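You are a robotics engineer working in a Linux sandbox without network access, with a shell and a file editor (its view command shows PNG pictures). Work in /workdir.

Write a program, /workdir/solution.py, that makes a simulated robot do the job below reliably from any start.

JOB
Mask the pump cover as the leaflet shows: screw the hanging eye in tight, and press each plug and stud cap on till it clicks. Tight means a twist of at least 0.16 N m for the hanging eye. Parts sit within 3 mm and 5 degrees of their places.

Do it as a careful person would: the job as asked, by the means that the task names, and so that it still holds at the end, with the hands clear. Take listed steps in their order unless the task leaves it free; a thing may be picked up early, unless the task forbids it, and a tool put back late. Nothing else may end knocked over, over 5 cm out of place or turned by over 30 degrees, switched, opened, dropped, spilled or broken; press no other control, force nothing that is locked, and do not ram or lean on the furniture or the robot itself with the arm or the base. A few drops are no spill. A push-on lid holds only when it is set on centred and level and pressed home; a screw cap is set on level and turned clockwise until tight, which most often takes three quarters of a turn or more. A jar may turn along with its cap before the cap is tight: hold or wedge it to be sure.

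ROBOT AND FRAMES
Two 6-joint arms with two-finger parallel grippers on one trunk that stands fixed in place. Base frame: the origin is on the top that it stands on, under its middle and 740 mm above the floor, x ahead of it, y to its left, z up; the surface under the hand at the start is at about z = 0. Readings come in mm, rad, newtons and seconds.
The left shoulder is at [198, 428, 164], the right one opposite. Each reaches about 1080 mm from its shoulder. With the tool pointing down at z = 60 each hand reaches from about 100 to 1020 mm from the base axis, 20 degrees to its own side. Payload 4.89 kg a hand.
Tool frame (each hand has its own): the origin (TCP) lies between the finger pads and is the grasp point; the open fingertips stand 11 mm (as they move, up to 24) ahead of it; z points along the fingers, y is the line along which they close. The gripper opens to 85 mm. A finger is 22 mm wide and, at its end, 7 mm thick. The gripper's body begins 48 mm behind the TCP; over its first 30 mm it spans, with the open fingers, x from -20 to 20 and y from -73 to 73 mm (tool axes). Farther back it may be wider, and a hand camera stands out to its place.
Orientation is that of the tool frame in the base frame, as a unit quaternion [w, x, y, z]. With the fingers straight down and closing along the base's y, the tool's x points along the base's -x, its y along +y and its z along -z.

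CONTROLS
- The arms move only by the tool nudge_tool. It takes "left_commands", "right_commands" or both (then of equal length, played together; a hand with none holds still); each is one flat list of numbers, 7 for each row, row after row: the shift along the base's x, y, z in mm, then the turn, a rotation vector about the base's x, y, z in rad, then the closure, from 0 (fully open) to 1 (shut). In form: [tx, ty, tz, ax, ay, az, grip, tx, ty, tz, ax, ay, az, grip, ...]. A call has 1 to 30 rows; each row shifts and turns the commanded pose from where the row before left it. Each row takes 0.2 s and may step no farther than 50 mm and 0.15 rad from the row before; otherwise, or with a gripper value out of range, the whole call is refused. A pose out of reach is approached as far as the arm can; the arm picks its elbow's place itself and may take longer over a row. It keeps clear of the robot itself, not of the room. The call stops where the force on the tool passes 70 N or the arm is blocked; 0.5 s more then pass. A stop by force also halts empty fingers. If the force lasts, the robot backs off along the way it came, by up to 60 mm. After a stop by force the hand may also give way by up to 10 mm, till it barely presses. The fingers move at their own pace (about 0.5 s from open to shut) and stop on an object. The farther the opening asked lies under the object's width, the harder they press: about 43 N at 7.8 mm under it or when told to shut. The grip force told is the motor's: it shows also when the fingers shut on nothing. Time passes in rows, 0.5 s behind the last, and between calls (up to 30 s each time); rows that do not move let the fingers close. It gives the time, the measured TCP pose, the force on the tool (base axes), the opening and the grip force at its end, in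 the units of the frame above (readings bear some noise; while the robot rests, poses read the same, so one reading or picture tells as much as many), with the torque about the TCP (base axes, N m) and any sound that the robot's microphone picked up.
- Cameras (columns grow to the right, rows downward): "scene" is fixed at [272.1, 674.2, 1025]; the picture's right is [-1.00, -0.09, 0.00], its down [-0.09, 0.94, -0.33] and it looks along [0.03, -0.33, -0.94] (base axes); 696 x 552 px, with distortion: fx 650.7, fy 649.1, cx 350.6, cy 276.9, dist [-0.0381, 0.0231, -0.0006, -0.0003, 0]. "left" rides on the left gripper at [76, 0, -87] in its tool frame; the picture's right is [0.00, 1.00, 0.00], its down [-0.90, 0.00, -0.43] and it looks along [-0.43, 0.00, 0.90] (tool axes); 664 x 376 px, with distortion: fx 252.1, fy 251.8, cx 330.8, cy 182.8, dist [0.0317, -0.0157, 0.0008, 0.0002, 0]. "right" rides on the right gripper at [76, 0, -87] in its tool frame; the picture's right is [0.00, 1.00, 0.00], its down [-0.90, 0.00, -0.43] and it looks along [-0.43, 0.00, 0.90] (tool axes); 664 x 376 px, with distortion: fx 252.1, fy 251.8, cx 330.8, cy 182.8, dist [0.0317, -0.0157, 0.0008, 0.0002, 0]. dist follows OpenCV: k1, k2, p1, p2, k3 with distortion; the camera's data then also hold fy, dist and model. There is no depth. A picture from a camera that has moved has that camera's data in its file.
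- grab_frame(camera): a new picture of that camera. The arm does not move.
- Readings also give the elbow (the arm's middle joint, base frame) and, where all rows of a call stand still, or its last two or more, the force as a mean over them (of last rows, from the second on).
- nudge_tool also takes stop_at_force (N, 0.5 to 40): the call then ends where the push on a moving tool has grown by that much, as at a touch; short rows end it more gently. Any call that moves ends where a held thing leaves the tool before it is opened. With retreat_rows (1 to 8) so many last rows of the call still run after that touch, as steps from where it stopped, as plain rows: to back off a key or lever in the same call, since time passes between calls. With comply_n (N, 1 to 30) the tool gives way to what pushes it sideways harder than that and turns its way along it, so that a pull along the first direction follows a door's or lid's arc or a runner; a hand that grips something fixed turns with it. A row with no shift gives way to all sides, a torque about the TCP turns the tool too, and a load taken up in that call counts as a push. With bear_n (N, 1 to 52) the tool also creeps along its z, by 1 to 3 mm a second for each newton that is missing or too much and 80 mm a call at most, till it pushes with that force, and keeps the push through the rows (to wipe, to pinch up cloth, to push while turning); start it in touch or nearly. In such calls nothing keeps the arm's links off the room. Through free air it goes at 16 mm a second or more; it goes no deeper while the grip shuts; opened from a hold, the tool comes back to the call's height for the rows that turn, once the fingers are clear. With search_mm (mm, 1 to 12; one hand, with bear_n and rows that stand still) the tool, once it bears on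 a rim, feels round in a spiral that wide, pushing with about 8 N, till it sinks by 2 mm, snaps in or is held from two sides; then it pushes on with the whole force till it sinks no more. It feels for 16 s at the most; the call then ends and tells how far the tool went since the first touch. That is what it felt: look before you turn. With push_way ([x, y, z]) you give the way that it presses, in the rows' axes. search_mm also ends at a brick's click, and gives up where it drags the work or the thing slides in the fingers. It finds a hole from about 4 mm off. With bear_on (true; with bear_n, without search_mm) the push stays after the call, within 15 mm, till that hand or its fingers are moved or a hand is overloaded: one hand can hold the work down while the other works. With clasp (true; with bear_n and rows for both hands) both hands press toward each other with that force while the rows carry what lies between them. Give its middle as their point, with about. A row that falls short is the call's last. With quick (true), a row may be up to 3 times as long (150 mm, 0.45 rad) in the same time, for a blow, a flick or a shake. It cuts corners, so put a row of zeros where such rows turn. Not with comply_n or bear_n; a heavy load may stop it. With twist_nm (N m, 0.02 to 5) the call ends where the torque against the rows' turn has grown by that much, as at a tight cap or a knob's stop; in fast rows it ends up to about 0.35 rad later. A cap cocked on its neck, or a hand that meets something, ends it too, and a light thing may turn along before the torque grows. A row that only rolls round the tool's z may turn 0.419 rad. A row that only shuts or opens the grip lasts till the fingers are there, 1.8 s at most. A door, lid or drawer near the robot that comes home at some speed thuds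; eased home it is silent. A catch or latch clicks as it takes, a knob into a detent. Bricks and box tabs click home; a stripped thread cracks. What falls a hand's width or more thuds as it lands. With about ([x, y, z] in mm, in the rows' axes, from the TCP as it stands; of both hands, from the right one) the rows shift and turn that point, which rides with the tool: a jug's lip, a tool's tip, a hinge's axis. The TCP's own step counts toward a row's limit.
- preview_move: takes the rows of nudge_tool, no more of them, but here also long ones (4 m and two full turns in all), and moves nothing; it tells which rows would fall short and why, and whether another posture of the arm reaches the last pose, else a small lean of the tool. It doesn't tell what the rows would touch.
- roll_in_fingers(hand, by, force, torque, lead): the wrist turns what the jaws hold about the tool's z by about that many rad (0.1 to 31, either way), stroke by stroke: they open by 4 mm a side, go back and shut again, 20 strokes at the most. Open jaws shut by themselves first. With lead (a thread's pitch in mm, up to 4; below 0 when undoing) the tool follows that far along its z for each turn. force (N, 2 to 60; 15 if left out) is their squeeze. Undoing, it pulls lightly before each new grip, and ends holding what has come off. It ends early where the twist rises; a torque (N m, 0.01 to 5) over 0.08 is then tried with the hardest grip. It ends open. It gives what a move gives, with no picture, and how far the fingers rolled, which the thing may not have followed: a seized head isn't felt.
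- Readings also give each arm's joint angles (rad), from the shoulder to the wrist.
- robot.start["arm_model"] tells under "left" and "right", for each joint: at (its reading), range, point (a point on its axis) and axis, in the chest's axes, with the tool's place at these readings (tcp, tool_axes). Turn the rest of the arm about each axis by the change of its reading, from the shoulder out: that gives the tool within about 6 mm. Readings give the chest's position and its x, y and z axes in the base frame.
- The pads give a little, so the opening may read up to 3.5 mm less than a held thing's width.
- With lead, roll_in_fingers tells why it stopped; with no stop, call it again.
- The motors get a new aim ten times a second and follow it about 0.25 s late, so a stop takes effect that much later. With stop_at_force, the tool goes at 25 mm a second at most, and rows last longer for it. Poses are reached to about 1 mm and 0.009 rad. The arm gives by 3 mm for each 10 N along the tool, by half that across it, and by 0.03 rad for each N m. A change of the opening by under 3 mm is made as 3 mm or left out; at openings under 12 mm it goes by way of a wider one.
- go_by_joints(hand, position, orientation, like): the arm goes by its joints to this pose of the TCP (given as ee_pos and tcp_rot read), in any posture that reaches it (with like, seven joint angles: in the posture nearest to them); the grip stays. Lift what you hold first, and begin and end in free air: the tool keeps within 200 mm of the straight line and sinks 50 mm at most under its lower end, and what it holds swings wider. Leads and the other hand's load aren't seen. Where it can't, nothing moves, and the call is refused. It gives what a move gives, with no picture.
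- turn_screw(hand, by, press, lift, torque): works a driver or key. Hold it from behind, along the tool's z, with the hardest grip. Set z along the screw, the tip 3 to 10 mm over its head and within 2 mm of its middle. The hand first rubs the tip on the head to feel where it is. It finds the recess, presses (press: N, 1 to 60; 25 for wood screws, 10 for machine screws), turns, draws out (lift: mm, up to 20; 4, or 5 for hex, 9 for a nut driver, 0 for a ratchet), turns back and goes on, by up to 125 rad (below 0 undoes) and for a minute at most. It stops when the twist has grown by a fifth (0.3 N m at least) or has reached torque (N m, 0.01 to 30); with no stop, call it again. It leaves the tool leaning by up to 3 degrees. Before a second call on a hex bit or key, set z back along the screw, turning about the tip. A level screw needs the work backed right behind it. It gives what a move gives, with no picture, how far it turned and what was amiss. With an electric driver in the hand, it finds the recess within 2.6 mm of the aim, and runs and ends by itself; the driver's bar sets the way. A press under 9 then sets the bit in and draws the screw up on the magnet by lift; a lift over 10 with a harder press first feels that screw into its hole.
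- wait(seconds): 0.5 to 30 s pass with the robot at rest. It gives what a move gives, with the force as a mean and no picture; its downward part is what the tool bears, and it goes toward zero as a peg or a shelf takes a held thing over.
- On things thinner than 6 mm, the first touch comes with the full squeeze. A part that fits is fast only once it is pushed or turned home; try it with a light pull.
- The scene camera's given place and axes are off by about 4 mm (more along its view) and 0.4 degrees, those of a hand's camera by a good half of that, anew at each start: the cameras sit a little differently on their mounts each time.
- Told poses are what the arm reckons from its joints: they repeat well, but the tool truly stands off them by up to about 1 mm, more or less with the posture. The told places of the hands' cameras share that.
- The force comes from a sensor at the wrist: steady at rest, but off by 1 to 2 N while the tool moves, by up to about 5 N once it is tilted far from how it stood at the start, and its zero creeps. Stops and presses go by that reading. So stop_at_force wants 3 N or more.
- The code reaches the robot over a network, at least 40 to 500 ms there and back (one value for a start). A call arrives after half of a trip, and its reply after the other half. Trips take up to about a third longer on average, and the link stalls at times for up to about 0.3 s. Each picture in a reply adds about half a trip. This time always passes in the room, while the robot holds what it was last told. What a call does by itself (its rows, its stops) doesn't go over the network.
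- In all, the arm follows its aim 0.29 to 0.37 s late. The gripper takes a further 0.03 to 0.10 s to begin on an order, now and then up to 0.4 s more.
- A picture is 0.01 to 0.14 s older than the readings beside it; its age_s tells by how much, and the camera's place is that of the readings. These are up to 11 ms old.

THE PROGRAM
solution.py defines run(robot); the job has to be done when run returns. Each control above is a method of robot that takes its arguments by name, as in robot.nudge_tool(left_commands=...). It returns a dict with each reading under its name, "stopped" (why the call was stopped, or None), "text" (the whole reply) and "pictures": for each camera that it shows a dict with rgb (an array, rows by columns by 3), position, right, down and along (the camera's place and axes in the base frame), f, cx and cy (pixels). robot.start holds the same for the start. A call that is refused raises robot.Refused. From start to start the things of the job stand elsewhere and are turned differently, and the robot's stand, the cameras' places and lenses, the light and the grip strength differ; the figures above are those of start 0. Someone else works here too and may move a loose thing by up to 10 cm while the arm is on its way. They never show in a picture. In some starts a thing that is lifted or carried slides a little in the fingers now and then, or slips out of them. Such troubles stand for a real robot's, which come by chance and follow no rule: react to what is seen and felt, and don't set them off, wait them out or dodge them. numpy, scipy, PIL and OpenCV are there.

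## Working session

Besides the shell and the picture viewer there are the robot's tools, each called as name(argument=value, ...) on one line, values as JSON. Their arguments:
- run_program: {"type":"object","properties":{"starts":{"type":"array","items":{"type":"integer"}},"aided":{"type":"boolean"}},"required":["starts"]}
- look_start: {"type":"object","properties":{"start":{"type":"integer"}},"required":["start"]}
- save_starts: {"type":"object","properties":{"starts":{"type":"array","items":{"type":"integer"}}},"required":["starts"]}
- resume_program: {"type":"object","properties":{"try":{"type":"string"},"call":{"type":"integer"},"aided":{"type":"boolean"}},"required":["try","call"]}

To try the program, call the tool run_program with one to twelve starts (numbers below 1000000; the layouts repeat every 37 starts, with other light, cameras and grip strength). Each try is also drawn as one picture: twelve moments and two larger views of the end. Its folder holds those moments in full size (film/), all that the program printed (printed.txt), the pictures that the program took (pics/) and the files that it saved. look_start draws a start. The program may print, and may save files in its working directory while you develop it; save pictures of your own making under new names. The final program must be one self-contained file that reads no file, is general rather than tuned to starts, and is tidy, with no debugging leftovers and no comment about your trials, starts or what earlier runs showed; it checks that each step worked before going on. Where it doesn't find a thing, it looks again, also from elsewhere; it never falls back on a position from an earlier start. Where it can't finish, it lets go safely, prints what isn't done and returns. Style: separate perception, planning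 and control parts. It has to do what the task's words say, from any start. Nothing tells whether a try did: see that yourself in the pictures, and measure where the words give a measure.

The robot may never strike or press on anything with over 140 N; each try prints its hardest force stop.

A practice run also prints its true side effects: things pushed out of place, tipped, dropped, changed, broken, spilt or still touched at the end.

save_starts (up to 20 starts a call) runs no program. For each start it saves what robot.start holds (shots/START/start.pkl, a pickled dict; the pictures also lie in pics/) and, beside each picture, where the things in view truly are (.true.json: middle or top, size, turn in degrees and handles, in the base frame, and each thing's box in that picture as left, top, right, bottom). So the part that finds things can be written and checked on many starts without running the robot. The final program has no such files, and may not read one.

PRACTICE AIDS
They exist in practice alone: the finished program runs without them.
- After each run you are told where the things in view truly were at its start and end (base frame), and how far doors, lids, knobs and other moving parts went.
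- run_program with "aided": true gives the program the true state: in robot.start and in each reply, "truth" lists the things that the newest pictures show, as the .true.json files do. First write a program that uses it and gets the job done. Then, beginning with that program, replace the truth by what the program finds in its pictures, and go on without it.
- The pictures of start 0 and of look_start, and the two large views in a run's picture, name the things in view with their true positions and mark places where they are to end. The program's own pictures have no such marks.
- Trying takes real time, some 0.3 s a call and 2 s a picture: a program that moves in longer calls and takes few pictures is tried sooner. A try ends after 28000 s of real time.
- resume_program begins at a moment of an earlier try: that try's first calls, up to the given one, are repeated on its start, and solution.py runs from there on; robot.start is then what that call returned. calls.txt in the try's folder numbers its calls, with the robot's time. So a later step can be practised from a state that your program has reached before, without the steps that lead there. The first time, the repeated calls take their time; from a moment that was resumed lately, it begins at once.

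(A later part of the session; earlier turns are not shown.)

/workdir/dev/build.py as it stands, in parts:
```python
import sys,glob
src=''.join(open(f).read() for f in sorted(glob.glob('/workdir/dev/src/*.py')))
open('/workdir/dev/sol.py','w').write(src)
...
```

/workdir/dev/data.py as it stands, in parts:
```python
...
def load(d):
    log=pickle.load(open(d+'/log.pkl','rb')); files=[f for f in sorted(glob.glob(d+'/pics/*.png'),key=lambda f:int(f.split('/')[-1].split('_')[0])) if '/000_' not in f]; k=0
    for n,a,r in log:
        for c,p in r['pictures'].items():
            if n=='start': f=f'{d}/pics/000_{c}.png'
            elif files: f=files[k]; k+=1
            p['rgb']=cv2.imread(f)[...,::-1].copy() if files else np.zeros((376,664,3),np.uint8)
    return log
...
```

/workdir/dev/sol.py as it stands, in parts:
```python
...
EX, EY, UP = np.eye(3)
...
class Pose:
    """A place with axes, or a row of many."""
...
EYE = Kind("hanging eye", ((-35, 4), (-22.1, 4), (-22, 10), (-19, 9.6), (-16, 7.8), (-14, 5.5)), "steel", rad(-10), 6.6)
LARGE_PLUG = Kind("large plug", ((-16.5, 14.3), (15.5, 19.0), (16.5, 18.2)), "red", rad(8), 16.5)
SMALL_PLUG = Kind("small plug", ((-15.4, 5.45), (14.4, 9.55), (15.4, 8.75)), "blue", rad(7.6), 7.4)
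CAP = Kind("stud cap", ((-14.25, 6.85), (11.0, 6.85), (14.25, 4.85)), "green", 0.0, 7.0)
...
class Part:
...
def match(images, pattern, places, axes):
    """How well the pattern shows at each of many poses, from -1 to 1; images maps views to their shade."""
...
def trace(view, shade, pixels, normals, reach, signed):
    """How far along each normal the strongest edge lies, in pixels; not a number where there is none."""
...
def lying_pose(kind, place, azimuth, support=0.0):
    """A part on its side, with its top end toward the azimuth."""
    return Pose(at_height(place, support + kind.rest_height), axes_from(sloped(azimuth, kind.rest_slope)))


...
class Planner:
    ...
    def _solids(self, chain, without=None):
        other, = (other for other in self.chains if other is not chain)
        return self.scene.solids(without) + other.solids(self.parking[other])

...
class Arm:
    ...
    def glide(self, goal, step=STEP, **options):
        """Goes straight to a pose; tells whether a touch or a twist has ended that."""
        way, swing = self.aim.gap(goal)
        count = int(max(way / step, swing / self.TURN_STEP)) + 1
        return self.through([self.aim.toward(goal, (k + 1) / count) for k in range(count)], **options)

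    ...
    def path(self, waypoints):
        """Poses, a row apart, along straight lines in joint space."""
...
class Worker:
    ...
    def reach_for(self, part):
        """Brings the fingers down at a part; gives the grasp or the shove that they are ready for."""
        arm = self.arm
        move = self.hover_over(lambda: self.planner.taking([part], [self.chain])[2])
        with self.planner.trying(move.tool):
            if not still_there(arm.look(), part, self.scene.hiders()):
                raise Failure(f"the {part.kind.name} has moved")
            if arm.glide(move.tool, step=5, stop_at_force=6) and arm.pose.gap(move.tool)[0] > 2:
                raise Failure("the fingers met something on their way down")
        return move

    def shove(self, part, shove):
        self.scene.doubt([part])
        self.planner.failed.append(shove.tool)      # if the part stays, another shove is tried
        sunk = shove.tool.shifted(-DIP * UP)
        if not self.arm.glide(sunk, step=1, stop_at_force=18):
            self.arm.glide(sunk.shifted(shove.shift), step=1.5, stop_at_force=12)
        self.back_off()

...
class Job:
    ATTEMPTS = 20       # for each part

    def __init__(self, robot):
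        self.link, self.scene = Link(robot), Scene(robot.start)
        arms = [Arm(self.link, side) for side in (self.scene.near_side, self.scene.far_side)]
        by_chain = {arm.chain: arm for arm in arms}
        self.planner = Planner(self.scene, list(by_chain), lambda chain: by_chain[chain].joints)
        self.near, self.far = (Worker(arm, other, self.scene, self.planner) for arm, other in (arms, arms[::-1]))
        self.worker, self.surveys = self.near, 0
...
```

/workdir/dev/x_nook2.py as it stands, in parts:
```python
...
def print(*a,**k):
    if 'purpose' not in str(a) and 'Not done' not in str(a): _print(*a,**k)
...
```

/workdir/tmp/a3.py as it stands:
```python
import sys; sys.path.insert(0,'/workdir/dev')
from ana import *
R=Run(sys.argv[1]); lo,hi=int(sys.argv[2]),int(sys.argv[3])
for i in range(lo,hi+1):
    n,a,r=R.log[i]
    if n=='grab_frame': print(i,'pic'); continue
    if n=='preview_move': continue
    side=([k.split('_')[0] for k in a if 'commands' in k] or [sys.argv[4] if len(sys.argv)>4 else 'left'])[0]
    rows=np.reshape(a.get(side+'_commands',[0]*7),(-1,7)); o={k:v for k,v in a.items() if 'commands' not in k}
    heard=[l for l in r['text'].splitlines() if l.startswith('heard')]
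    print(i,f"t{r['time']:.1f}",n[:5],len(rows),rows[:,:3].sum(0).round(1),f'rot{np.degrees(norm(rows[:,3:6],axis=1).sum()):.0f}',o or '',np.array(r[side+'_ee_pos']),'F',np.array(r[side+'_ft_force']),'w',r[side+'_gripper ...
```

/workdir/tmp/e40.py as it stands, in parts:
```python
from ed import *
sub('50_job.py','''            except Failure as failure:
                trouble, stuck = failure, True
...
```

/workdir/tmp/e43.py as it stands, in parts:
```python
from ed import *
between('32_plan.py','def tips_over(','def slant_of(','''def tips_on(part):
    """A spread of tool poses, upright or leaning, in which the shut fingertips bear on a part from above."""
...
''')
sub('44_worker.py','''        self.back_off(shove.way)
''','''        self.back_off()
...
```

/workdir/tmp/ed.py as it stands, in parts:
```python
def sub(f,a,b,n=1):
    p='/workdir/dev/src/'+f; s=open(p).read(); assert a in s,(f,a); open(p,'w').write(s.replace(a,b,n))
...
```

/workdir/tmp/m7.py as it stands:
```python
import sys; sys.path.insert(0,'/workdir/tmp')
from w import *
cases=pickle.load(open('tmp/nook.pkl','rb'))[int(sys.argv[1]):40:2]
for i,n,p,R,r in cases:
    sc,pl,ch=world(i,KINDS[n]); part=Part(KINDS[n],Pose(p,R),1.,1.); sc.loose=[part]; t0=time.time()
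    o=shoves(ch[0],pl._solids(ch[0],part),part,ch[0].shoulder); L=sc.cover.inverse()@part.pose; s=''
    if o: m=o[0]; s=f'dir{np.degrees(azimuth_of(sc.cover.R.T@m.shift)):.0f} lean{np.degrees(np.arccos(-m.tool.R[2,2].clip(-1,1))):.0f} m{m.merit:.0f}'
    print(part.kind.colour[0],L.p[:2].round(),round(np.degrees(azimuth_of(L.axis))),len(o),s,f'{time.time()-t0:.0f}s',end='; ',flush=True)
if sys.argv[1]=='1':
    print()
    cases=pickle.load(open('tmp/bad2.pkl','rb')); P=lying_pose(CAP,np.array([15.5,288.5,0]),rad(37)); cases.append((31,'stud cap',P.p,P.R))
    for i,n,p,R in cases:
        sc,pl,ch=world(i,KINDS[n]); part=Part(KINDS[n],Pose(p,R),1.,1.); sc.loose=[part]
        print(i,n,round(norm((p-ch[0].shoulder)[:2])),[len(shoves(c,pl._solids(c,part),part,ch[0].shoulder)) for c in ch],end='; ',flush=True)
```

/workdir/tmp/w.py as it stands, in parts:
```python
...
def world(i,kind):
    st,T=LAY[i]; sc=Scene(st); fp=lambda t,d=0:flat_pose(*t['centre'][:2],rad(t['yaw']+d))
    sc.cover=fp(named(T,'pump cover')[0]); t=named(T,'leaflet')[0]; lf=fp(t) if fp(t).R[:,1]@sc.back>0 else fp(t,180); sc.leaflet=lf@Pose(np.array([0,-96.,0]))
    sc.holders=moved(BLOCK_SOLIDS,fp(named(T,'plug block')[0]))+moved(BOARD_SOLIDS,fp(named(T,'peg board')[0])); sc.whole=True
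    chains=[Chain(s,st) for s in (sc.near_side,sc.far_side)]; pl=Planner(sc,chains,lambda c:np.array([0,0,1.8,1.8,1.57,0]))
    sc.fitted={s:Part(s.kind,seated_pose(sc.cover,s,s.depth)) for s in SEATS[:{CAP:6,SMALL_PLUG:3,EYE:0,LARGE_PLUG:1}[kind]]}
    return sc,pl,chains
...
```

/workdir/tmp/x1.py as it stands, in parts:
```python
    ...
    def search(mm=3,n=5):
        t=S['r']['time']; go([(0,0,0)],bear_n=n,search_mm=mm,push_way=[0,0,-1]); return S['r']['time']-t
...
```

run_program(starts=[1,2,5,8,14], aided=true)

```text
start 1: the program ran to its end; ended at 1799 s after 871 calls; force stops 1, the hardest at 70 N; side effects: none; picture: runs/041_start1/film.png
truly, at the start (base frame, mm): pump cover middle [332.0, 190.0, 25.0], turned 129.0 degrees; large plug middle [456.0, 269.0, 17.0], turned 113.0 degrees; small plug middle [356.0, 357.0, 7.0], turned 5.0 degrees; small plug middle [206.0, 317.0, 7.0], turned -70.0 degrees; stud cap middle [126.0, 178.0, 7.0], turned 21.0 degrees; stud cap middle [217.0, 271.0, 7.0], turned -111.0 degrees; stud cap middle [120.0, 226.0, 7.0], turned -132.0 degrees; stud cap middle [288.0, 367.0, 7.0], turned -89.0 degrees; hanging eye middle [427.0, 415.0, 8.0], turned 96.0 degrees; leaflet middle [504.0, -2.0, 133.0], turned -136.0 degrees; peg board middle [159.0, 103.0, 11.0], turned -135.0 degrees
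truly, at the end (base frame, mm): pump cover middle [333.0, 190.0, 25.0], turned 130.0 degrees; large plug middle [342.0, 198.0, 53.0], turned 94.0 degrees; small plug middle [376.0, 138.0, 42.0], turned 9.0 degrees; small plug middle [289.0, 242.0, 42.0], turned 34.0 degrees; stud cap middle [126.0, 178.0, 7.0], turned 21.0 degrees; stud cap middle [238.0, 223.0, 30.0], turned 72.0 degrees; stud cap middle [427.0, 157.0, 30.0], turned 98.0 degrees; stud cap middle [288.0, 367.0, 7.0], turned -89.0 degrees; hanging eye middle [427.0, 415.0, 8.0], turned 96.0 degrees; peg board middle [159.0, 103.0, 11.0], turned -135.0 degrees; leaflet middle [504.0, -2.0, 133.0], turned -136.0 degrees; plug block middle [533.0, 388.0, 11.0], turned -145.0 degrees
b[ 45 -22]-51 >-84; b[ 51 -35]-47 PICK
b[-42  17]97 PICK
g[42 16]91 >95; g[41 16]90 >80; g[44 23]91 >95; g[42 24]91 >95; g[42 24]91 >95; g[42 25]91 >95; g[41 29]90 PICK
g[-40  18]133 >95; g[-39  24]129 PICK

start 2: the program ran to its end; ended at 1581 s after 740 calls; force stops 0; side effects: none; picture: runs/041_start2/film.png
truly, at the start (base frame, mm): pump cover middle [286.0, 193.0, 25.0], turned -135.0 degrees; large plug middle [215.0, 309.0, 17.0], turned 153.0 degrees; small plug middle [455.0, 557.0, 7.0], turned 43.0 degrees; small plug middle [529.0, 415.0, 7.0], turned -16.0 degrees; stud cap middle [146.0, 169.0, 7.0], turned -118.0 degrees; stud cap middle [410.0, 169.0, 7.0], turned 37.0 degrees; stud cap middle [108.0, -30.0, 7.0], turned -119.0 degrees; hanging eye middle [312.0, 381.0, 8.0], turned 57.0 degrees; leaflet middle [521.0, 37.0, 133.0], turned -127.0 degrees; plug block middle [363.0, 448.0, 11.0], turned -124.0 degrees; peg board middle [63.0, 117.0, 11.0], turned -134.0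 degrees
truly, at the end (base frame, mm): pump cover middle [285.0, 194.0, 25.0], turned -136.0 degrees; large plug middle [277.0, 203.0, 53.0], turned 152.0 degrees; small plug middle [334.0, 242.0, 42.0], turned -29.0 degrees; small plug middle [236.0, 147.0, 42.0], turned -20.0 degrees; stud cap middle [146.0, 169.0, 7.0], turned -118.0 degrees; stud cap middle [312.0, 291.0, 30.0], turned 90.0 degrees; stud cap middle [108.0, -30.0, 7.0], turned -119.0 degrees; stud cap middle [259.0, 98.0, 30.0], turned 26.0 degrees; hanging eye middle [312.0, 381.0, 8.0], turned 57.0 degrees; plug block middle [363.0, 448.0, 11.0], turned -124.0 degrees; leaflet middle [521.0, 37.0, 133.0], turned -127.0 degrees; peg board middle [63.0, 117.0, 11.0], turned -134.0 degrees
b[-48 -41]-169 PICK
b[-51 -45]-170 PICK
g[46 16]79 >105; g[42 17]81 PICK
g[47 17]78 >90; g[48 18]79 >105; g[44 23]81 PICK

start 5: the program ran to its end; ended at 1140 s after 685 calls; force stops 0; side effects: none; picture: runs/041_start5/film.png
truly, at the start (base frame, mm): pump cover middle [314.0, 204.0, 25.0], turned -130.0 degrees; large plug middle [488.0, 262.0, 17.0], turned 178.0 degrees; small plug middle [326.0, 468.0, 7.0], turned -114.0 degrees; small plug middle [309.0, 397.0, 7.0], turned -85.0 degrees; stud cap middle [177.0, -47.0, 7.0], turned 38.0 degrees; stud cap middle [55.0, 143.0, 7.0], turned 178.0 degrees; stud cap middle [119.0, 174.0, 7.0], turned 84.0 degrees; stud cap middle [112.0, 137.0, 15.0], turned 131.0 degrees; hanging eye middle [550.0, 407.0, 8.0], turned -172.0 degrees; leaflet middle [576.0, 79.0, 133.0], turned -129.0 degrees; plug block middle [455.0, 386.0, 11.0], turned -140.0 degrees; peg board middle [133.0, 66.0, 11.0], turned -139.0 degrees
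truly, at the end (base frame, mm): pump cover middle [312.0, 205.0, 25.0], turned -129.0 degrees; large plug middle [303.0, 213.0, 53.0], turned -176.0 degrees; small plug middle [355.0, 258.0, 42.0], turned 74.0 degrees; small plug middle [269.0, 153.0, 42.0], turned 15.0 degrees; stud cap middle [260.0, -122.0, 7.0], turned 14.0 degrees; stud cap middle [297.0, 106.0, 30.0], turned 10.0 degrees; stud cap middle [119.0, 174.0, 7.0], turned 84.0 degrees; stud cap middle [406.0, 239.0, 30.0], turned -25.0 degrees; hanging eye middle [550.0, 407.0, 8.0], turned -172.0 degrees; peg board middle [133.0, 66.0, 11.0], turned -139.0 degrees; leaflet middle [576.0, 79.0, 133.0], turned -129.0 degrees; plug block middle [455.0, 386.0, 11.0], turned -140.0 degrees
b[ 49 -28]15 >-95; b[ 51 -40]10 PICK
b[-41  17]77 PICK
g[-38  17]59 >100; g[-41  23]59 PICK
Setback: the part slipped out of the fingers.

start 8: the program ran to its end; ended at 1616 s after 872 calls; force stops 1, the hardest at 70 N; side effects: none; picture: runs/041_start8/film.png
truly, at the start (base frame, mm): pump cover middle [283.0, -212.0, 25.0], turned -45.0 degrees; large plug middle [13.0, -133.0, 17.0], turned 139.0 degrees; small plug middle [85.0, -227.0, 7.0], turned -16.0 degrees; small plug middle [175.0, -349.0, 7.0], turned -81.0 degrees; stud cap middle [227.0, -296.0, 7.0], turned -44.0 degrees; stud cap middle [558.0, -356.0, 7.0], turned 9.0 degrees; stud cap middle [484.0, -395.0, 19.0], turned 147.0 degrees; stud cap middle [381.0, -491.0, 7.0], turned 162.0 degrees; hanging eye middle [346.0, -100.0, 8.0], turned 33.0 degrees; leaflet middle [488.0, -10.0, 133.0], turned -37.0 degrees; plug block middle [120.0, -64.0, 11.0], turned -45.0 degrees
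truly, at the end (base frame, mm): pump cover middle [283.0, -212.0, 25.0], turned -45.0 degrees; large plug middle [275.0, -221.0, 53.0], turned 126.0 degrees; small plug middle [331.0, -260.0, 42.0], turned 12.0 degrees; small plug middle [235.0, -165.0, 42.0], turned 67.0 degrees; stud cap middle [227.0, -296.0, 7.0], turned -44.0 degrees; stud cap middle [380.0, -237.0, 30.0], turned 55.0 degrees; stud cap middle [308.0, -309.0, 30.0], turned -176.0 degrees; hanging eye middle [346.0, -100.0, 8.0], turned 33.0 degrees; peg board middle [432.0, -397.0, 11.0], turned -56.0 degrees; plug block middle [120.0, -64.0, 11.0], turned -45.0 degrees; leaflet middle [488.0, -10.0, 133.0], turned -37.0 degrees
b[ 48 -26]3 >-90; Setback: the fingers met something on their way down.
Setback: the fingers met something on their way down.
b[ 49 -35]4 PICK
b[-38  17]127 >105; b[-40  28]133 PICK
g[-37  17]128 >105; g[-33  21]132 PICK
g[-45  17]102 >90; g[-45  17]99 >90; g[-46  18]99 PICK

start 14: the program ran to its end; ended at 2034 s after 982 calls; force stops 1, the hardest at 90 N; side effects: none; picture: runs/041_start14/film.png
truly, at the start (base frame, mm): pump cover middle [222.0, -316.0, 25.0], turned 128.0 degrees; large plug middle [315.0, -134.0, 17.0], turned 114.0 degrees; small plug middle [381.0, -234.0, 7.0], turned 1.0 degrees; stud cap middle [320.0, -448.0, 7.0], turned 153.0 degrees; stud cap middle [397.0, -492.0, 19.0], turned 80.0 degrees; stud cap middle [504.0, -371.0, 7.0], turned 85.0 degrees; stud cap middle [518.0, -418.0, 7.0], turned 133.0 degrees; hanging eye middle [205.0, -49.0, 8.0], turned -81.0 degrees; leaflet middle [577.0, -149.0, 133.0], turned -37.0 degrees; peg board middle [424.0, -478.0, 11.0], turned -48.0 degrees
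truly, at the end (base frame, mm): pump cover middle [221.0, -316.0, 25.0], turned 127.0 degrees; large plug middle [231.0, -308.0, 53.0], turned -69.0 degrees; small plug middle [263.0, -370.0, 42.0], turned 71.0 degrees; small plug middle [180.0, -262.0, 42.0], turned -98.0 degrees; stud cap middle [320.0, -448.0, 7.0], turned 153.0 degrees; stud cap middle [314.0, -353.0, 30.0], turned 145.0 degrees; stud cap middle [504.0, -371.0, 7.0], turned 85.0 degrees; stud cap middle [210.0, -216.0, 30.0], turned -53.0 degrees; hanging eye middle [205.0, -49.0, 8.0], turned -81.0 degrees; plug block middle [120.0, -134.0, 11.0], turned -45.0 degrees; peg board middle [424.0, -478.0, 11.0], turned -48.0 degrees; leaflet middle [577.0, -149.0, 133.0], turned -37.0 degrees
Setback: the part slipped out of the fingers.
b[-36 -45]-154 PICK
Setback: the part slipped out of the fingers.
g[36 21]-23 >68; g[38 28]-21 >23; g[32 18]-26 >53; g[37 27]-26 >52; g[41 31]-25 PICK
g[-37  17]-124 >38; g[-32  17]-126 >113; g[-36  22]-128 >128; g[-65  46]-114 PICK
```

```bash
cd /workdir && export OMP_NUM_THREADS=1 && cat > tmp/g2.py <<'EOF'
import sys,glob,re,pickle,numpy as np
np.set_printoptions(precision=0,suppress=True)
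for d in sorted(glob.glob(sys.argv[1])):
    L=pickle.load(open(d+'/log.pkl','rb')); T=open(d+'/trace.txt').read().splitlines()
    for k,l in enumerate(T):
        m=re.match(r'\[(\d+)\] shove',l)
        if not m: continue
        c=int(m[1]); tk=[x for x in T[:k] if 'SHOVE' in x or 'inspect' in x][-1]; forced='inspect' in tk
        i=max(j for j in range(c) if L[j][0]=='grab_frame'); side=L[i][1]['camera']; N=[L[j] for j in range(i+1,c) if L[j][0]=='nudge_tool']
        P=np.array([n[2][side+'_ee_pos'] for n in N]); F=np.array([n[2][side+'_ft_force'] for n in N]); F=F-F[0]
        st=''.join('L' if 'limit' in (n[2]['stopped'] or '') else 's' if n[2]['stopped'] else '.' for n in N)
        if len(sys.argv)>2 and 'L' not in st and forced: continue
        print(d[14:],c,re.search(r'<(\w)',tk)[1],'forced' if forced else re.search(r'lean\d+',tk)[0],st,f'Fz{F[1,2]:.0f} d{np.hypot(*(P[-1]-P[1])[:2]):.0f}',end='; ')
    print([(i,n) for i,(n,a,r) in enumerate(L) if 'limit' in str(r.get('stopped'))])
EOF
python3 tmp/g2.py 'runs/041_*' x
```

```text
1 179 b lean18 ... Fz2 d18; 1 485 g lean14 ..L Fz6 d1; 1 511 g lean7 ... Fz5 d17; 1 537 g lean4 ..s Fz5 d14; 1 563 g lean5 ... Fz6 d19; 1 589 g lean4 ... Fz5 d18; 1 615 g lean5 ... Fz5 d18; 1 795 g lean19 ... Fz6 d18; [(483, 'nudge_tool')]
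14 505 g lean32 ... Fz6 d18; 14 531 g lean29 ... Fz7 d19; 14 575 g lean9 ... Fz5 d17; 14 618 g lean29 ... Fz7 d18; 14 842 g lean21 ... Fz6 d16; 14 868 g lean19 ... Fz3 d18; 14 895 g lean20 ..L Fz4 d7; [(893, 'nudge_tool')]
2 459 g lean5 ... Fz2 d18; 2 638 g lean37 ... Fz6 d18; 2 664 g lean9 ... Fz6 d18; []
5 213 b lean31 ... Fz0 d18; 5 541 g lean15 ... Fz6 d18; []
8 213 b lean21 ... Fz3 d16; 8 448 b lean18 ..s Fz3 d16; 8 613 g lean10 ... Fz9 d18; 8 767 g lean5 ..s Fz9 d14; 8 793 g lean1 ..s Fz9 d3; [(235, 'nudge_tool')]
```

```bash
cd /workdir && export OMP_NUM_THREADS=1 && python3 - <<'EOF'
import pickle
for d,i in (('1',483),('14',893),('8',235)):
    L=pickle.load(open(f'runs/041_start{d}/log.pkl','rb')); print(L[i][2]['stopped'][:230])
EOF
python3 tmp/a3.py 041_1 481 483; python3 tmp/a3.py 041_14 891 893; python3 tmp/a3.py 041_8 235 235;  grep "^\[2[2-6].\] \(taking\|!!\)" runs/041_start8/trace.txt | cut -c1-140
```

```text
stopped in row 3 (left hand): the force on the tool passed its limit at 70 N (the readings are from after the stop); the commanded pose is now the measured one
stopped in row 8 (right hand): the force on the tool passed its limit at 90 N (the readings are from after the stop); the commanded pose is now the measured one
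stopped in row 9 (right hand): the force on the tool passed its limit at 70 N (the readings are from after the stop); the commanded pose is now the measured one
481 t871.6 nudge 9 [  0.   -0.1 -44.9] rot0 {'stop_at_force': 6} [300.9 211.9  54.8] F [ 0.5  0.6 -0.4] w 0.0 
482 t874.0 nudge 8 [ 0.  0. -7.] rot0 {'stop_at_force': 18} [301.2 211.9  49.6] F [-0.9  0.2  5.7] w 0.0 
483 t875.2 nudge 12 [-12.7 -12.7   0. ] rot0 {'stop_at_force': 12} [301.6 211.5  50. ] F [-1.   0.3  1.4] w 0.0 stopped in row 3 (left hand): the force on the too
891 t1866.7 nudge 9 [  0.1  -0.1 -44.9] rot0 {'stop_at_force': 6} [ 223.4 -353.1   55.1] F [ 1.6 -0.8  0.1] w 0.0 
892 t1869.1 nudge 8 [ 0.  0. -7.] rot0 {'stop_at_force': 18} [ 223.9 -352.9   49.3] F [-0.1 -0.1  4.3] w 0.0 
893 t1871.2 nudge 13 [ -4.7 -17.4   0. ] rot0 {'stop_at_force': 12} [ 223.2 -359.4   50.3] F [ 0.9 -0.7  0.1] w 0.0 stopped in row 8 (right hand): the force on the to
235 t438.3 nudge 9 [ -0.1  -0.1 -44.9] rot0 {'stop_at_force': 6} [ 292.6 -271.9   46.7] F [0.  0.5 0.7] w 31.4 stopped in row 9 (right hand): the force on the to
[222] taking right <blue [ 293.1 -271.7   19.4] az-42 el8 s0.78 l0.64> relay tilt-12 slant70 w19/31 m9.9 (7s)
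[231] taking right <blue [ 293.1 -271.9   19.4] az-42 el8 s0.80 l0.64> relay tilt-12 slant70 w19/31 m9.9 (5s)
[235] !! reach_for the fingers met something on their way down
[239] taking right <blue [ 293.1 -271.9   19.4] az-42 el8 s0.80 l0.64> relay tilt12 slant70 w19/31 m9.9 (6s)
[248] taking right <blue [ 293.2 -271.9   19.4] az-41 el8 s0.76 l0.64> relay tilt12 slant70 w19/31 m9.9 (5s)
[252] !! reach_for the fingers met something on their way down
[256] taking right <blue [ 293.2 -271.9   19.4] az-41 el8 s0.76 l0.64> relay tilt0 slant82 w19/31 m9.2 (7s)
[265] taking right <blue [ 293.5 -271.8   19.4] az-41 el8 s0.76 l0.64> relay tilt0 slant82 w19/31 m8.8 (5s)
```

```bash
cd /workdir/tmp && export OMP_NUM_THREADS=1 && cat > e44.py <<'EOF'
from ed import *
import glob,re
for f in glob.glob('/workdir/dev/src/*.py')+['/workdir/dev/x_record.py','/workdir/dev/x_nook2.py','/workdir/tmp/m7.py','/workdir/tmp/g2.py']:
    s=open(f).read()
    for a,b in (('Shove','Drag'),('SHOVE','DRAG'),('shoving','dragging'),('shove','drag')): s=s.replace(a,b)
    open(f,'w').write(s)
sub('44_worker.py','if arm.glide(move.tool, step=5, stop_at_force=6) and','if arm.glide(move.tool, step=2.5, stop_at_force=6) and')
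sub('44_worker.py','step=1.5, stop_at_force=12','step=1, stop_at_force=12')
sub('50_job.py','ATTEMPTS = 20','ATTEMPTS = 30')
EOF
python3 e44.py; cd ..; python3 dev/build.py x_record.py; grep -n -i "drag" dev/sol.py | cut -c1-150; python3 tmp/lint.py
```

```text
1356:DRAG = 18.0        # how far the fingertips go to draw a part out of a corner
1395:class Drag:
1479:def drags(chain, solids, part, base):
1488:        track = middles + line * DRAG * np.array([0, 0.2, 0.4, 0.8, 1.6])[:, None, None]
1497:        room = np.minimum(space.shaft_room(tools[chosen].shifted(DRAG * line)),
1498:                          space.hand_room(tools[chosen].shifted(DRAG / 3 * line)))
1499:        found += [Drag(tools[k].shifted(DIP * UP), DRAG * line, merits[k])
1501:    return sorted(found, key=lambda drag: -drag.merit)
1684:        and last a drag.
1695:        def dragging(chain, part):
1696:            return self._untried(drags(chain, self._solids(chain, part), part, near.shoulder))
1700:                             (near, makeshift), (far, makeshift), (near, dragging), (far, dragging)):
1974:        """Brings the fingers down at a part; gives the grasp or the drag that they are ready for."""
1984:    def drag(self, part, drag):
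1986:        self.planner.failed.append(drag.tool)      # if the part stays, another drag is tried
1987:        sunk = drag.tool.shifted(-DIP * UP)
1989:            self.arm.glide(sunk.shifted(drag.shift), step=1, stop_at_force=12)
2281:        if isinstance(move, Drag):
2282:            self.worker.drag(part, move)
unused local find_parts image
unused local find_parts image
unused import functools
lines 2402 long 6 >120 12
```

```bash
cd /workdir/tmp && export OMP_NUM_THREADS=1 && python3 - <<'EOF'
from ed import *
sub('32_plan.py','DRAG = 18.0        #','DRAG = 18.0         #')
sub('44_worker.py','append(drag.tool)      #','append(drag.tool)       #')
EOF
cd ..; python3 dev/build.py; python3 tmp/lint.py | tail -2; python3 - <<'EOF'
import sys,warnings; warnings.simplefilter('error'); sys.path.insert(0,'/workdir/tmp')
warnings.simplefilter('ignore',ResourceWarning)
from w import *
for kind,p in ((CAP,[1500,1500,0]),(EYE,[450,300,0]),(LARGE_PLUG,[450,300,0]),(CAP,[198,340,0]),(SMALL_PLUG,[280,385,0])):
    sc,pl,ch=world(31,kind); p=np.array(p,float); part=Part(kind,lying_pose(kind,p,1.) if kind is not LARGE_PLUG else Pose(p+16.5*UP),1.,1.); sc.loose=[part]; t0=time.time()
    print(kind.name,round(norm((p-ch[0].shoulder)[:2])),[len(drags(c,pl._solids(c,part),part,ch[0].shoulder)) for c in ch],round(time.time()-t0))
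EOF
python3 dev/build.py x_record.py; cp -r dev/src tmp/src_v42
```

```text
unused local find_parts image
lines 2332 long 0 >120 0
stud cap 1800 [0, 0] 17
hanging eye 408 [608, 518] 35
large plug 408 [633, 547] 36
stud cap 160 [518, 890] 28
small plug 223 [463, 541] 38
```

run_program(starts=[68,124,125,126,127,128,129,130,131,132,133,134], aided=true)

```text
start 68: the program ran to its end; ended at 1117 s after 626 calls; force stops 0; side effects: none; picture: runs/042_start68/film.png
truly, at the start (base frame, mm): pump cover middle [315.0, 276.0, 25.0], turned -124.0 degrees; large plug middle [614.0, 327.0, 17.0], turned 161.0 degrees; small plug middle [533.0, 495.0, 7.0], turned 138.0 degrees; small plug middle [291.0, 457.0, 7.0], turned -169.0 degrees; stud cap middle [199.0, 357.0, 7.0], turned -59.0 degrees; stud cap middle [251.0, 124.0, 7.0], turned -9.0 degrees; stud cap middle [178.0, 46.0, 7.0], turned 167.0 degrees; hanging eye middle [481.0, 353.0, 8.0], turned -36.0 degrees; leaflet middle [430.0, 27.0, 133.0], turned -127.0 degrees; plug block middle [431.0, 445.0, 11.0], turned -135.0 degrees
truly, at the end (base frame, mm): pump cover middle [315.0, 276.0, 25.0], turned -124.0 degrees; large plug middle [305.0, 283.0, 53.0], turned -175.0 degrees; small plug middle [354.0, 332.0, 42.0], turned 81.0 degrees; small plug middle [277.0, 220.0, 42.0], turned -132.0 degrees; stud cap middle [322.0, 376.0, 30.0], turned 87.0 degrees; stud cap middle [224.0, 234.0, 30.0], turned -100.0 degrees; stud cap middle [309.0, 176.0, 30.0], turned 145.0 degrees; stud cap middle [406.0, 318.0, 30.0], turned 40.0 degrees; hanging eye middle [358.0, 247.0, 45.0], turned -41.0 degrees; plug block middle [431.0, 445.0, 11.0], turned -135.0 degrees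; leaflet middle [430.0, 27.0, 133.0], turned -127.0 degrees; peg board middle [49.0, 216.0, 11.0], turned -130.0 degrees
The hanging eye is tight, at 0.27 N m.
Setback: no free way for the arm.
wall 1426 cpu 260 calls 627 failures ['hover_over no free way for the arm']

start 124: the program ran to its end; ended at 1222 s after 607 calls; force stops 0; side effects: none; picture: runs/042_start124/film.png
truly, at the start (base frame, mm): pump cover middle [247.0, 247.0, 25.0], turned -135.0 degrees; large plug middle [338.0, 535.0, 17.0], turned 55.0 degrees; small plug middle [333.0, 121.0, 7.0], turned 25.0 degrees; small plug middle [438.0, 300.0, 7.0], turned -76.0 degrees; stud cap middle [76.0, 21.0, 7.0], turned -130.0 degrees; stud cap middle [173.0, 26.0, 7.0], turned 129.0 degrees; stud cap middle [127.0, -24.0, 7.0], turned 54.0 degrees; stud cap middle [146.0, 285.0, 7.0], turned 9.0 degrees; hanging eye middle [383.0, 224.0, 8.0], turned 118.0 degrees; leaflet middle [483.0, 39.0, 133.0], turned -143.0 degrees; plug block middle [396.0, 410.0, 11.0], turned -135.0 degrees
truly, at the end (base frame, mm): pump cover middle [246.0, 246.0, 25.0], turned -135.0 degrees; large plug middle [238.0, 255.0, 53.0], turned -5.0 degrees; small plug middle [198.0, 199.0, 42.0], turned -158.0 degrees; small plug middle [294.0, 294.0, 42.0], turned 36.0 degrees; stud cap middle [149.0, 222.0, 30.0], turned -142.0 degrees; stud cap middle [271.0, 343.0, 30.0], turned 59.0 degrees; stud cap middle [343.0, 271.0, 30.0], turned -29.0 degrees; stud cap middle [221.0, 150.0, 30.0], turned -62.0 degrees; hanging eye middle [283.0, 210.0, 45.0], turned -66.0 degrees; peg board middle [64.0, 121.0, 11.0], turned -129.0 degrees; leaflet middle [483.0, 39.0, 133.0], turned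 -143.0 degrees; plug block middle [396.0, 410.0, 11.0], turned -135.0 degrees
The hanging eye is tight, at 0.25 N m.
wall 1445 cpu 197 calls 608 failures []

start 125: the program ran to its end; ended at 1226 s after 735 calls; force stops 1, the hardest at 70 N; side effects: none; picture: runs/042_start125/film.png
truly, at the start (base frame, mm): pump cover middle [222.0, -316.0, 25.0], turned 128.0 degrees; large plug middle [315.0, -134.0, 17.0], turned 114.0 degrees; small plug middle [381.0, -234.0, 7.0], turned 1.0 degrees; small plug middle [52.0, -224.0, 7.0], turned 23.0 degrees; stud cap middle [320.0, -448.0, 7.0], turned 153.0 degrees; stud cap middle [397.0, -492.0, 19.0], turned 80.0 degrees; stud cap middle [504.0, -371.0, 7.0], turned 85.0 degrees; stud cap middle [518.0, -418.0, 7.0], turned 133.0 degrees; hanging eye middle [205.0, -49.0, 8.0], turned -81.0 degrees; leaflet middle [577.0, -149.0, 133.0], turned -37.0 degrees
truly, at the end (base frame, mm): pump cover middle [222.0, -316.0, 25.0], turned 127.0 degrees; large plug middle [231.0, -309.0, 53.0], turned 104.0 degrees; small plug middle [262.0, -371.0, 42.0], turned 15.0 degrees; small plug middle [181.0, -262.0, 42.0], turned 91.0 degrees; stud cap middle [129.0, -278.0, 30.0], turned -2.0 degrees; stud cap middle [211.0, -217.0, 30.0], turned 0.0 degrees; stud cap middle [314.0, -355.0, 30.0], turned -70.0 degrees; stud cap middle [232.0, -416.0, 30.0], turned 113.0 degrees; hanging eye middle [180.0, -347.0, 45.0], turned -40.0 degrees; peg board middle [424.0, -478.0, 11.0], turned -48.0 degrees; leaflet middle [577.0, -149.0, 133.0], turned -37.0 degrees; plug block middle [120.0, -134.0, 11.0], turned -45.0 degrees
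The hanging eye is tight, at 0.20 N m.
Setback: a move fell short: stopped in row 3 (right hand): the force on the tool passed its limit at 70 N (the readings are from after the stop); the commanded pose is now the measured one.
Setback: the part slipped out of the fingers.
Setback: the stud cap is not where it was seen.
Setback: the fingers missed the stud cap.
wall 1343 cpu 156 calls 736 failures ['press a move fell short: stopped in row 3 (right hand): the force on the tool passed its limit at 70 N (the readings are from after the stop); the commanded pose is now the measured one', 'hover_over the part slipped out of the fingers', 'inspect the stud cap is not where it was seen', 'pick the fingers missed the stud cap']

start 126: the program ran to its end; ended at 1278 s after 717 calls; force stops 0; side effects: none; picture: runs/042_start126/film.png
truly, at the start (base frame, mm): pump cover middle [283.0, 283.0, 25.0], turned -135.0 degrees; large plug middle [249.0, 523.0, 17.0], turned -80.0 degrees; small plug middle [445.0, 530.0, 7.0], turned -88.0 degrees; small plug middle [523.0, 550.0, 7.0], turned 13.0 degrees; stud cap middle [243.0, 382.0, 7.0], turned -121.0 degrees; stud cap middle [16.0, 84.0, 7.0], turned 24.0 degrees; stud cap middle [337.0, 171.0, 7.0], turned -73.0 degrees; stud cap middle [161.0, 328.0, 7.0], turned 177.0 degrees; hanging eye middle [553.0, 386.0, 8.0], turned -43.0 degrees; leaflet middle [494.0, 60.0, 133.0], turned -144.0 degrees; peg board middle [84.0, 154.0, 11.0], turned -161.0 degrees
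truly, at the end (base frame, mm): pump cover middle [282.0, 283.0, 25.0], turned -136.0 degrees; large plug middle [273.0, 291.0, 53.0], turned -140.0 degrees; small plug middle [233.0, 235.0, 42.0], turned -118.0 degrees; small plug middle [330.0, 330.0, 42.0], turned 46.0 degrees; stud cap middle [308.0, 379.0, 30.0], turned 118.0 degrees; stud cap middle [379.0, 306.0, 30.0], turned 102.0 degrees; stud cap middle [256.0, 186.0, 30.0], turned -151.0 degrees; stud cap middle [185.0, 259.0, 30.0], turned -122.0 degrees; hanging eye middle [318.0, 245.0, 45.0], turned -173.0 degrees; peg board middle [84.0, 154.0, 11.0], turned -161.0 degrees; leaflet middle [494.0, 60.0, 133.0], turned -144.0 degrees; plug block middle [463.0, 406.0, 11.0], turned -131.0 degrees
Setback: the part slipped out of the fingers.
The hanging eye is tight, at 0.22 N m.
Setback: the stud cap has moved.
wall 1560 cpu 264 calls 718 failures ['hover_over the part slipped out of the fingers', 'reach_for the stud cap has moved']

start 127: the program ran to its end; ended at 1137 s after 586 calls; force stops 0; side effects: none; picture: runs/042_start127/film.png
truly, at the start (base frame, mm): pump cover middle [285.0, 254.0, 25.0], turned -139.0 degrees; large plug middle [510.0, 576.0, 17.0], turned 74.0 degrees; small plug middle [417.0, 604.0, 7.0], turned 172.0 degrees; small plug middle [497.0, 364.0, 7.0], turned -11.0 degrees; stud cap middle [452.0, 332.0, 7.0], turned -109.0 degrees; stud cap middle [122.0, 85.0, 19.0], turned 136.0 degrees; stud cap middle [62.0, 258.0, 7.0], turned -120.0 degrees; stud cap middle [76.0, 153.0, 19.0], turned -172.0 degrees; hanging eye middle [549.0, 451.0, 8.0], turned -30.0 degrees; leaflet middle [535.0, 196.0, 133.0], turned -141.0 degrees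; plug block middle [431.0, 445.0, 11.0], turned -135.0 degrees
truly, at the end (base frame, mm): pump cover middle [284.0, 254.0, 25.0], turned -139.0 degrees; large plug middle [276.0, 263.0, 53.0], turned 65.0 degrees; small plug middle [233.0, 210.0, 42.0], turned -147.0 degrees; small plug middle [336.0, 298.0, 42.0], turned -20.0 degrees; stud cap middle [252.0, 159.0, 30.0], turned -113.0 degrees; stud cap middle [186.0, 237.0, 30.0], turned -97.0 degrees; stud cap middle [383.0, 271.0, 30.0], turned 67.0 degrees; stud cap middle [316.0, 349.0, 30.0], turned 101.0 degrees; hanging eye middle [318.0, 214.0, 45.0], turned -60.0 degrees; leaflet middle [535.0, 196.0, 133.0], turned -141.0 degrees; plug block middle [431.0, 445.0, 11.0], turned -135.0 degrees; peg board middle [82.0, 121.0, 11.0], turned -139.0 degrees
The hanging eye is tight, at 0.25 N m.
Setback: the part slipped out of the fingers.
Setback: the part slipped out of the fingers.
wall 1255 cpu 144 calls 587 failures ['back_off the part slipped out of the fingers', 'lead_in the part slipped out of the fingers']

start 128: the program ran to its end; ended at 1337 s after 684 calls; force stops 0; side effects: none; picture: runs/042_start128/film.png
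truly, at the start (base frame, mm): pump cover middle [296.0, -211.0, 25.0], turned -42.0 degrees; large plug middle [164.0, 137.0, 17.0], turned -148.0 degrees; small plug middle [185.0, -345.0, 7.0], turned -130.0 degrees; stud cap middle [413.0, -447.0, 7.0], turned 139.0 degrees; stud cap middle [457.0, -317.0, 19.0], turned 35.0 degrees; stud cap middle [364.0, -381.0, 7.0], turned 170.0 degrees; stud cap middle [342.0, -429.0, 7.0], turned 156.0 degrees; hanging eye middle [139.0, -131.0, 8.0], turned -33.0 degrees; leaflet middle [527.0, 4.0, 133.0], turned -45.0 degrees; peg board middle [468.0, -370.0, 11.0], turned -35.0 degrees; plug block middle [179.0, -26.0, 11.0], turned -51.0 degrees
truly, at the end (base frame, mm): pump cover middle [296.0, -212.0, 25.0], turned -42.0 degrees; large plug middle [288.0, -221.0, 53.0], turned -159.0 degrees; small plug middle [245.0, -167.0, 42.0], turned 89.0 degrees; small plug middle [347.0, -257.0, 42.0], turned 30.0 degrees; stud cap middle [394.0, -231.0, 30.0], turned 119.0 degrees; stud cap middle [198.0, -193.0, 30.0], turned 69.0 degrees; stud cap middle [266.0, -117.0, 30.0], turned -30.0 degrees; stud cap middle [327.0, -307.0, 30.0], turned -140.0 degrees; hanging eye middle [331.0, -173.0, 45.0], turned -102.0 degrees; plug block middle [179.0, -26.0, 11.0], turned -51.0 degrees; leaflet middle [527.0, 4.0, 133.0], turned -45.0 degrees; peg board middle [468.0, -370.0, 11.0], turned -35.0 degrees
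Setback: the part slipped out of the fingers.
The hanging eye is tight, at 0.23 N m.
wall 1553 cpu 263 calls 685 failures ['back_off the part slipped out of the fingers']

start 129: the simulator could not run this start; take another

start 130: the program ran to its end; ended at 937 s after 547 calls; force stops 0; side effects: none; picture: runs/042_start130/film.png
truly, at the start (base frame, mm): pump cover middle [264.0, 214.0, 25.0], turned 138.0 degrees; large plug middle [435.0, 268.0, 17.0], turned 115.0 degrees; small plug middle [400.0, 601.0, 7.0], turned -15.0 degrees; small plug middle [616.0, 455.0, 7.0], turned 156.0 degrees; stud cap middle [240.0, 76.0, 7.0], turned 35.0 degrees; stud cap middle [250.0, 390.0, 7.0], turned 56.0 degrees; hanging eye middle [463.0, 477.0, 8.0], turned 36.0 degrees; leaflet middle [440.0, -5.0, 133.0], turned -122.0 degrees
truly, at the end (base frame, mm): pump cover middle [264.0, 214.0, 25.0], turned 137.0 degrees; large plug middle [273.0, 223.0, 53.0], turned 118.0 degrees; small plug middle [214.0, 260.0, 42.0], turned -119.0 degrees; small plug middle [314.0, 168.0, 42.0], turned -172.0 degrees; stud cap middle [236.0, 310.0, 30.0], turned -2.0 degrees; stud cap middle [293.0, 118.0, 30.0], turned -146.0 degrees; stud cap middle [362.0, 193.0, 30.0], turned 90.0 degrees; stud cap middle [167.0, 235.0, 30.0], turned -161.0 degrees; hanging eye middle [229.0, 176.0, 45.0], turned -37.0 degrees; peg board middle [124.0, 138.0, 11.0], turned -135.0 degrees; plug block middle [397.0, 426.0, 11.0], turned -144.0 degrees; leaflet middle [440.0, -5.0, 133.0], turned -122.0 degrees
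The hanging eye is tight, at 0.25 N m.
wall 1185 cpu 161 calls 548 failures []

start 131: the program ran to its end; ended at 1017 s after 574 calls; force stops 0; side effects: none; picture: runs/042_start131/film.png
truly, at the start (base frame, mm): pump cover middle [329.0, 230.0, 25.0], turned -144.0 degrees; large plug middle [316.0, 551.0, 17.0], turned -44.0 degrees; small plug middle [213.0, 393.0, 7.0], turned -73.0 degrees; small plug middle [495.0, 343.0, 7.0], turned -72.0 degrees; stud cap middle [31.0, 219.0, 7.0], turned -23.0 degrees; stud cap middle [149.0, 319.0, 7.0], turned 104.0 degrees; stud cap middle [172.0, 98.0, 7.0], turned -48.0 degrees; stud cap middle [164.0, 61.0, 7.0], turned 146.0 degrees; hanging eye middle [316.0, 422.0, 8.0], turned 50.0 degrees; leaflet middle [511.0, 93.0, 133.0], turned -131.0 degrees
truly, at the end (base frame, mm): pump cover middle [330.0, 231.0, 25.0], turned -144.0 degrees; large plug middle [323.0, 241.0, 53.0], turned -143.0 degrees; small plug middle [274.0, 191.0, 42.0], turned 177.0 degrees; small plug middle [385.0, 271.0, 42.0], turned 74.0 degrees; stud cap middle [369.0, 323.0, 30.0], turned 9.0 degrees; stud cap middle [429.0, 240.0, 30.0], turned 111.0 degrees; stud cap middle [230.0, 222.0, 30.0], turned 162.0 degrees; stud cap middle [290.0, 139.0, 30.0], turned 97.0 degrees; hanging eye middle [360.0, 189.0, 45.0], turned 17.0 degrees; peg board middle [86.0, 112.0, 11.0], turned -135.0 degrees; leaflet middle [511.0, 93.0, 133.0], turned -131.0 degrees; plug block middle [431.0, 445.0, 11.0], turned -135.0 degrees
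The hanging eye is tight, at 0.22 N m.
wall 1349 cpu 190 calls 575 failures []

start 132: the program ran to its end; ended at 980 s after 537 calls; force stops 0; side effects: none; picture: runs/042_start132/film.png
truly, at the start (base frame, mm): pump cover middle [316.0, 203.0, 25.0], turned 149.0 degrees; large plug middle [277.0, 403.0, 17.0], turned 15.0 degrees; small plug middle [502.0, 199.0, 7.0], turned 74.0 degrees; small plug middle [540.0, 448.0, 7.0], turned 17.0 degrees; stud cap middle [119.0, 204.0, 7.0], turned 159.0 degrees; stud cap middle [219.0, 28.0, 7.0], turned -171.0 degrees; stud cap middle [105.0, -56.0, 7.0], turned -104.0 degrees; stud cap middle [195.0, 299.0, 7.0], turned -43.0 degrees; hanging eye middle [488.0, 289.0, 8.0], turned 84.0 degrees; leaflet middle [497.0, -11.0, 133.0], turned -138.0 degrees; plug block middle [431.0, 375.0, 11.0], turned -135.0 degrees; peg board middle [135.0, 116.0, 11.0], turned -137.0 degrees
truly, at the end (base frame, mm): pump cover middle [317.0, 203.0, 25.0], turned 148.0 degrees; large plug middle [323.0, 213.0, 53.0], turned 14.0 degrees; small plug middle [259.0, 239.0, 42.0], turned -161.0 degrees; small plug middle [374.0, 168.0, 42.0], turned 26.0 degrees; stud cap middle [363.0, 115.0, 30.0], turned -152.0 degrees; stud cap middle [270.0, 292.0, 30.0], turned 48.0 degrees; stud cap middle [417.0, 202.0, 30.0], turned 87.0 degrees; stud cap middle [217.0, 205.0, 30.0], turned -93.0 degrees; hanging eye middle [289.0, 159.0, 45.0], turned -20.0 degrees; leaflet middle [497.0, -11.0, 133.0], turned -138.0 degrees; peg board middle [135.0, 116.0, 11.0], turned -137.0 degrees; plug block middle [431.0, 375.0, 11.0], turned -135.0 degrees
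The hanging eye is tight, at 0.23 N m.
wall 1181 cpu 150 calls 538 failures []

start 133: the program ran to its end; ended at 1139 s after 545 calls; force stops 0; side effects: none; picture: runs/042_start133/film.png
truly, at the start (base frame, mm): pump cover middle [283.0, -193.0, 25.0], turned -53.0 degrees; large plug middle [-17.0, -114.0, 17.0], turned 53.0 degrees; small plug middle [65.0, 72.0, 7.0], turned -31.0 degrees; small plug middle [165.0, -312.0, 7.0], turned -138.0 degrees; stud cap middle [351.0, -336.0, 7.0], turned -133.0 degrees; stud cap middle [214.0, -337.0, 7.0], turned -10.0 degrees; stud cap middle [525.0, -405.0, 7.0], turned 74.0 degrees; stud cap middle [562.0, -398.0, 7.0], turned -150.0 degrees; hanging eye middle [158.0, 101.0, 13.0], turned 102.0 degrees; leaflet middle [564.0, -46.0, 133.0], turned -55.0 degrees; plug block middle [188.0, 12.0, 11.0], turned -33.0 degrees; peg board middle [428.0, -371.0, 11.0], turned -45.0 degrees
truly, at the end (base frame, mm): pump cover middle [281.0, -192.0, 25.0], turned -52.0 degrees; large plug middle [272.0, -199.0, 53.0], turned -27.0 degrees; small plug middle [323.0, -245.0, 42.0], turned -78.0 degrees; small plug middle [240.0, -138.0, 42.0], turned -82.0 degrees; stud cap middle [188.0, -155.0, 30.0], turned 131.0 degrees; stud cap middle [374.0, -228.0, 30.0], turned -79.0 degrees; stud cap middle [294.0, -291.0, 30.0], turned -72.0 degrees; stud cap middle [269.0, -92.0, 30.0], turned 95.0 degrees; hanging eye middle [322.0, -160.0, 45.0], turned 136.0 degrees; leaflet middle [564.0, -46.0, 133.0], turned -55.0 degrees; peg board middle [428.0, -371.0, 11.0], turned -45.0 degrees; plug block middle [188.0, 12.0, 11.0], turned -33.0 degrees
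The hanging eye is tight, at 0.28 N m.
wall 1289 cpu 145 calls 546 failures []

start 134: the program ran to its end; ended at 1131 s after 549 calls; force stops 0; side effects: none; picture: runs/042_start134/film.png
truly, at the start (base frame, mm): pump cover middle [297.0, 248.0, 25.0], turned -131.0 degrees; large plug middle [505.0, 337.0, 17.0], turned 20.0 degrees; small plug middle [201.0, 401.0, 7.0], turned -117.0 degrees; small plug middle [575.0, 400.0, 7.0], turned 131.0 degrees; stud cap middle [197.0, 69.0, 7.0], turned -132.0 degrees; stud cap middle [162.0, 110.0, 7.0], turned 28.0 degrees; hanging eye middle [273.0, 422.0, 8.0], turned 50.0 degrees; leaflet middle [565.0, 152.0, 133.0], turned -137.0 degrees; peg board middle [66.0, 138.0, 11.0], turned -112.0 degrees
truly, at the end (base frame, mm): pump cover middle [297.0, 249.0, 25.0], turned -131.0 degrees; large plug middle [288.0, 257.0, 53.0], turned -21.0 degrees; small plug middle [342.0, 300.0, 42.0], turned -82.0 degrees; small plug middle [252.0, 198.0, 42.0], turned -168.0 degrees; stud cap middle [393.0, 280.0, 30.0], turned 81.0 degrees; stud cap middle [279.0, 151.0, 30.0], turned -55.0 degrees; stud cap middle [316.0, 347.0, 30.0], turned 63.0 degrees; stud cap middle [202.0, 218.0, 30.0], turned -17.0 degrees; hanging eye middle [336.0, 215.0, 45.0], turned -47.0 degrees; leaflet middle [565.0, 152.0, 133.0], turned -137.0 degrees; plug block middle [431.0, 445.0, 11.0], turned -135.0 degrees; peg board middle [66.0, 138.0, 11.0], turned -112.0 degrees
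The hanging eye is tight, at 0.24 N m.
wall 1341 cpu 170 calls 550 failures []
```

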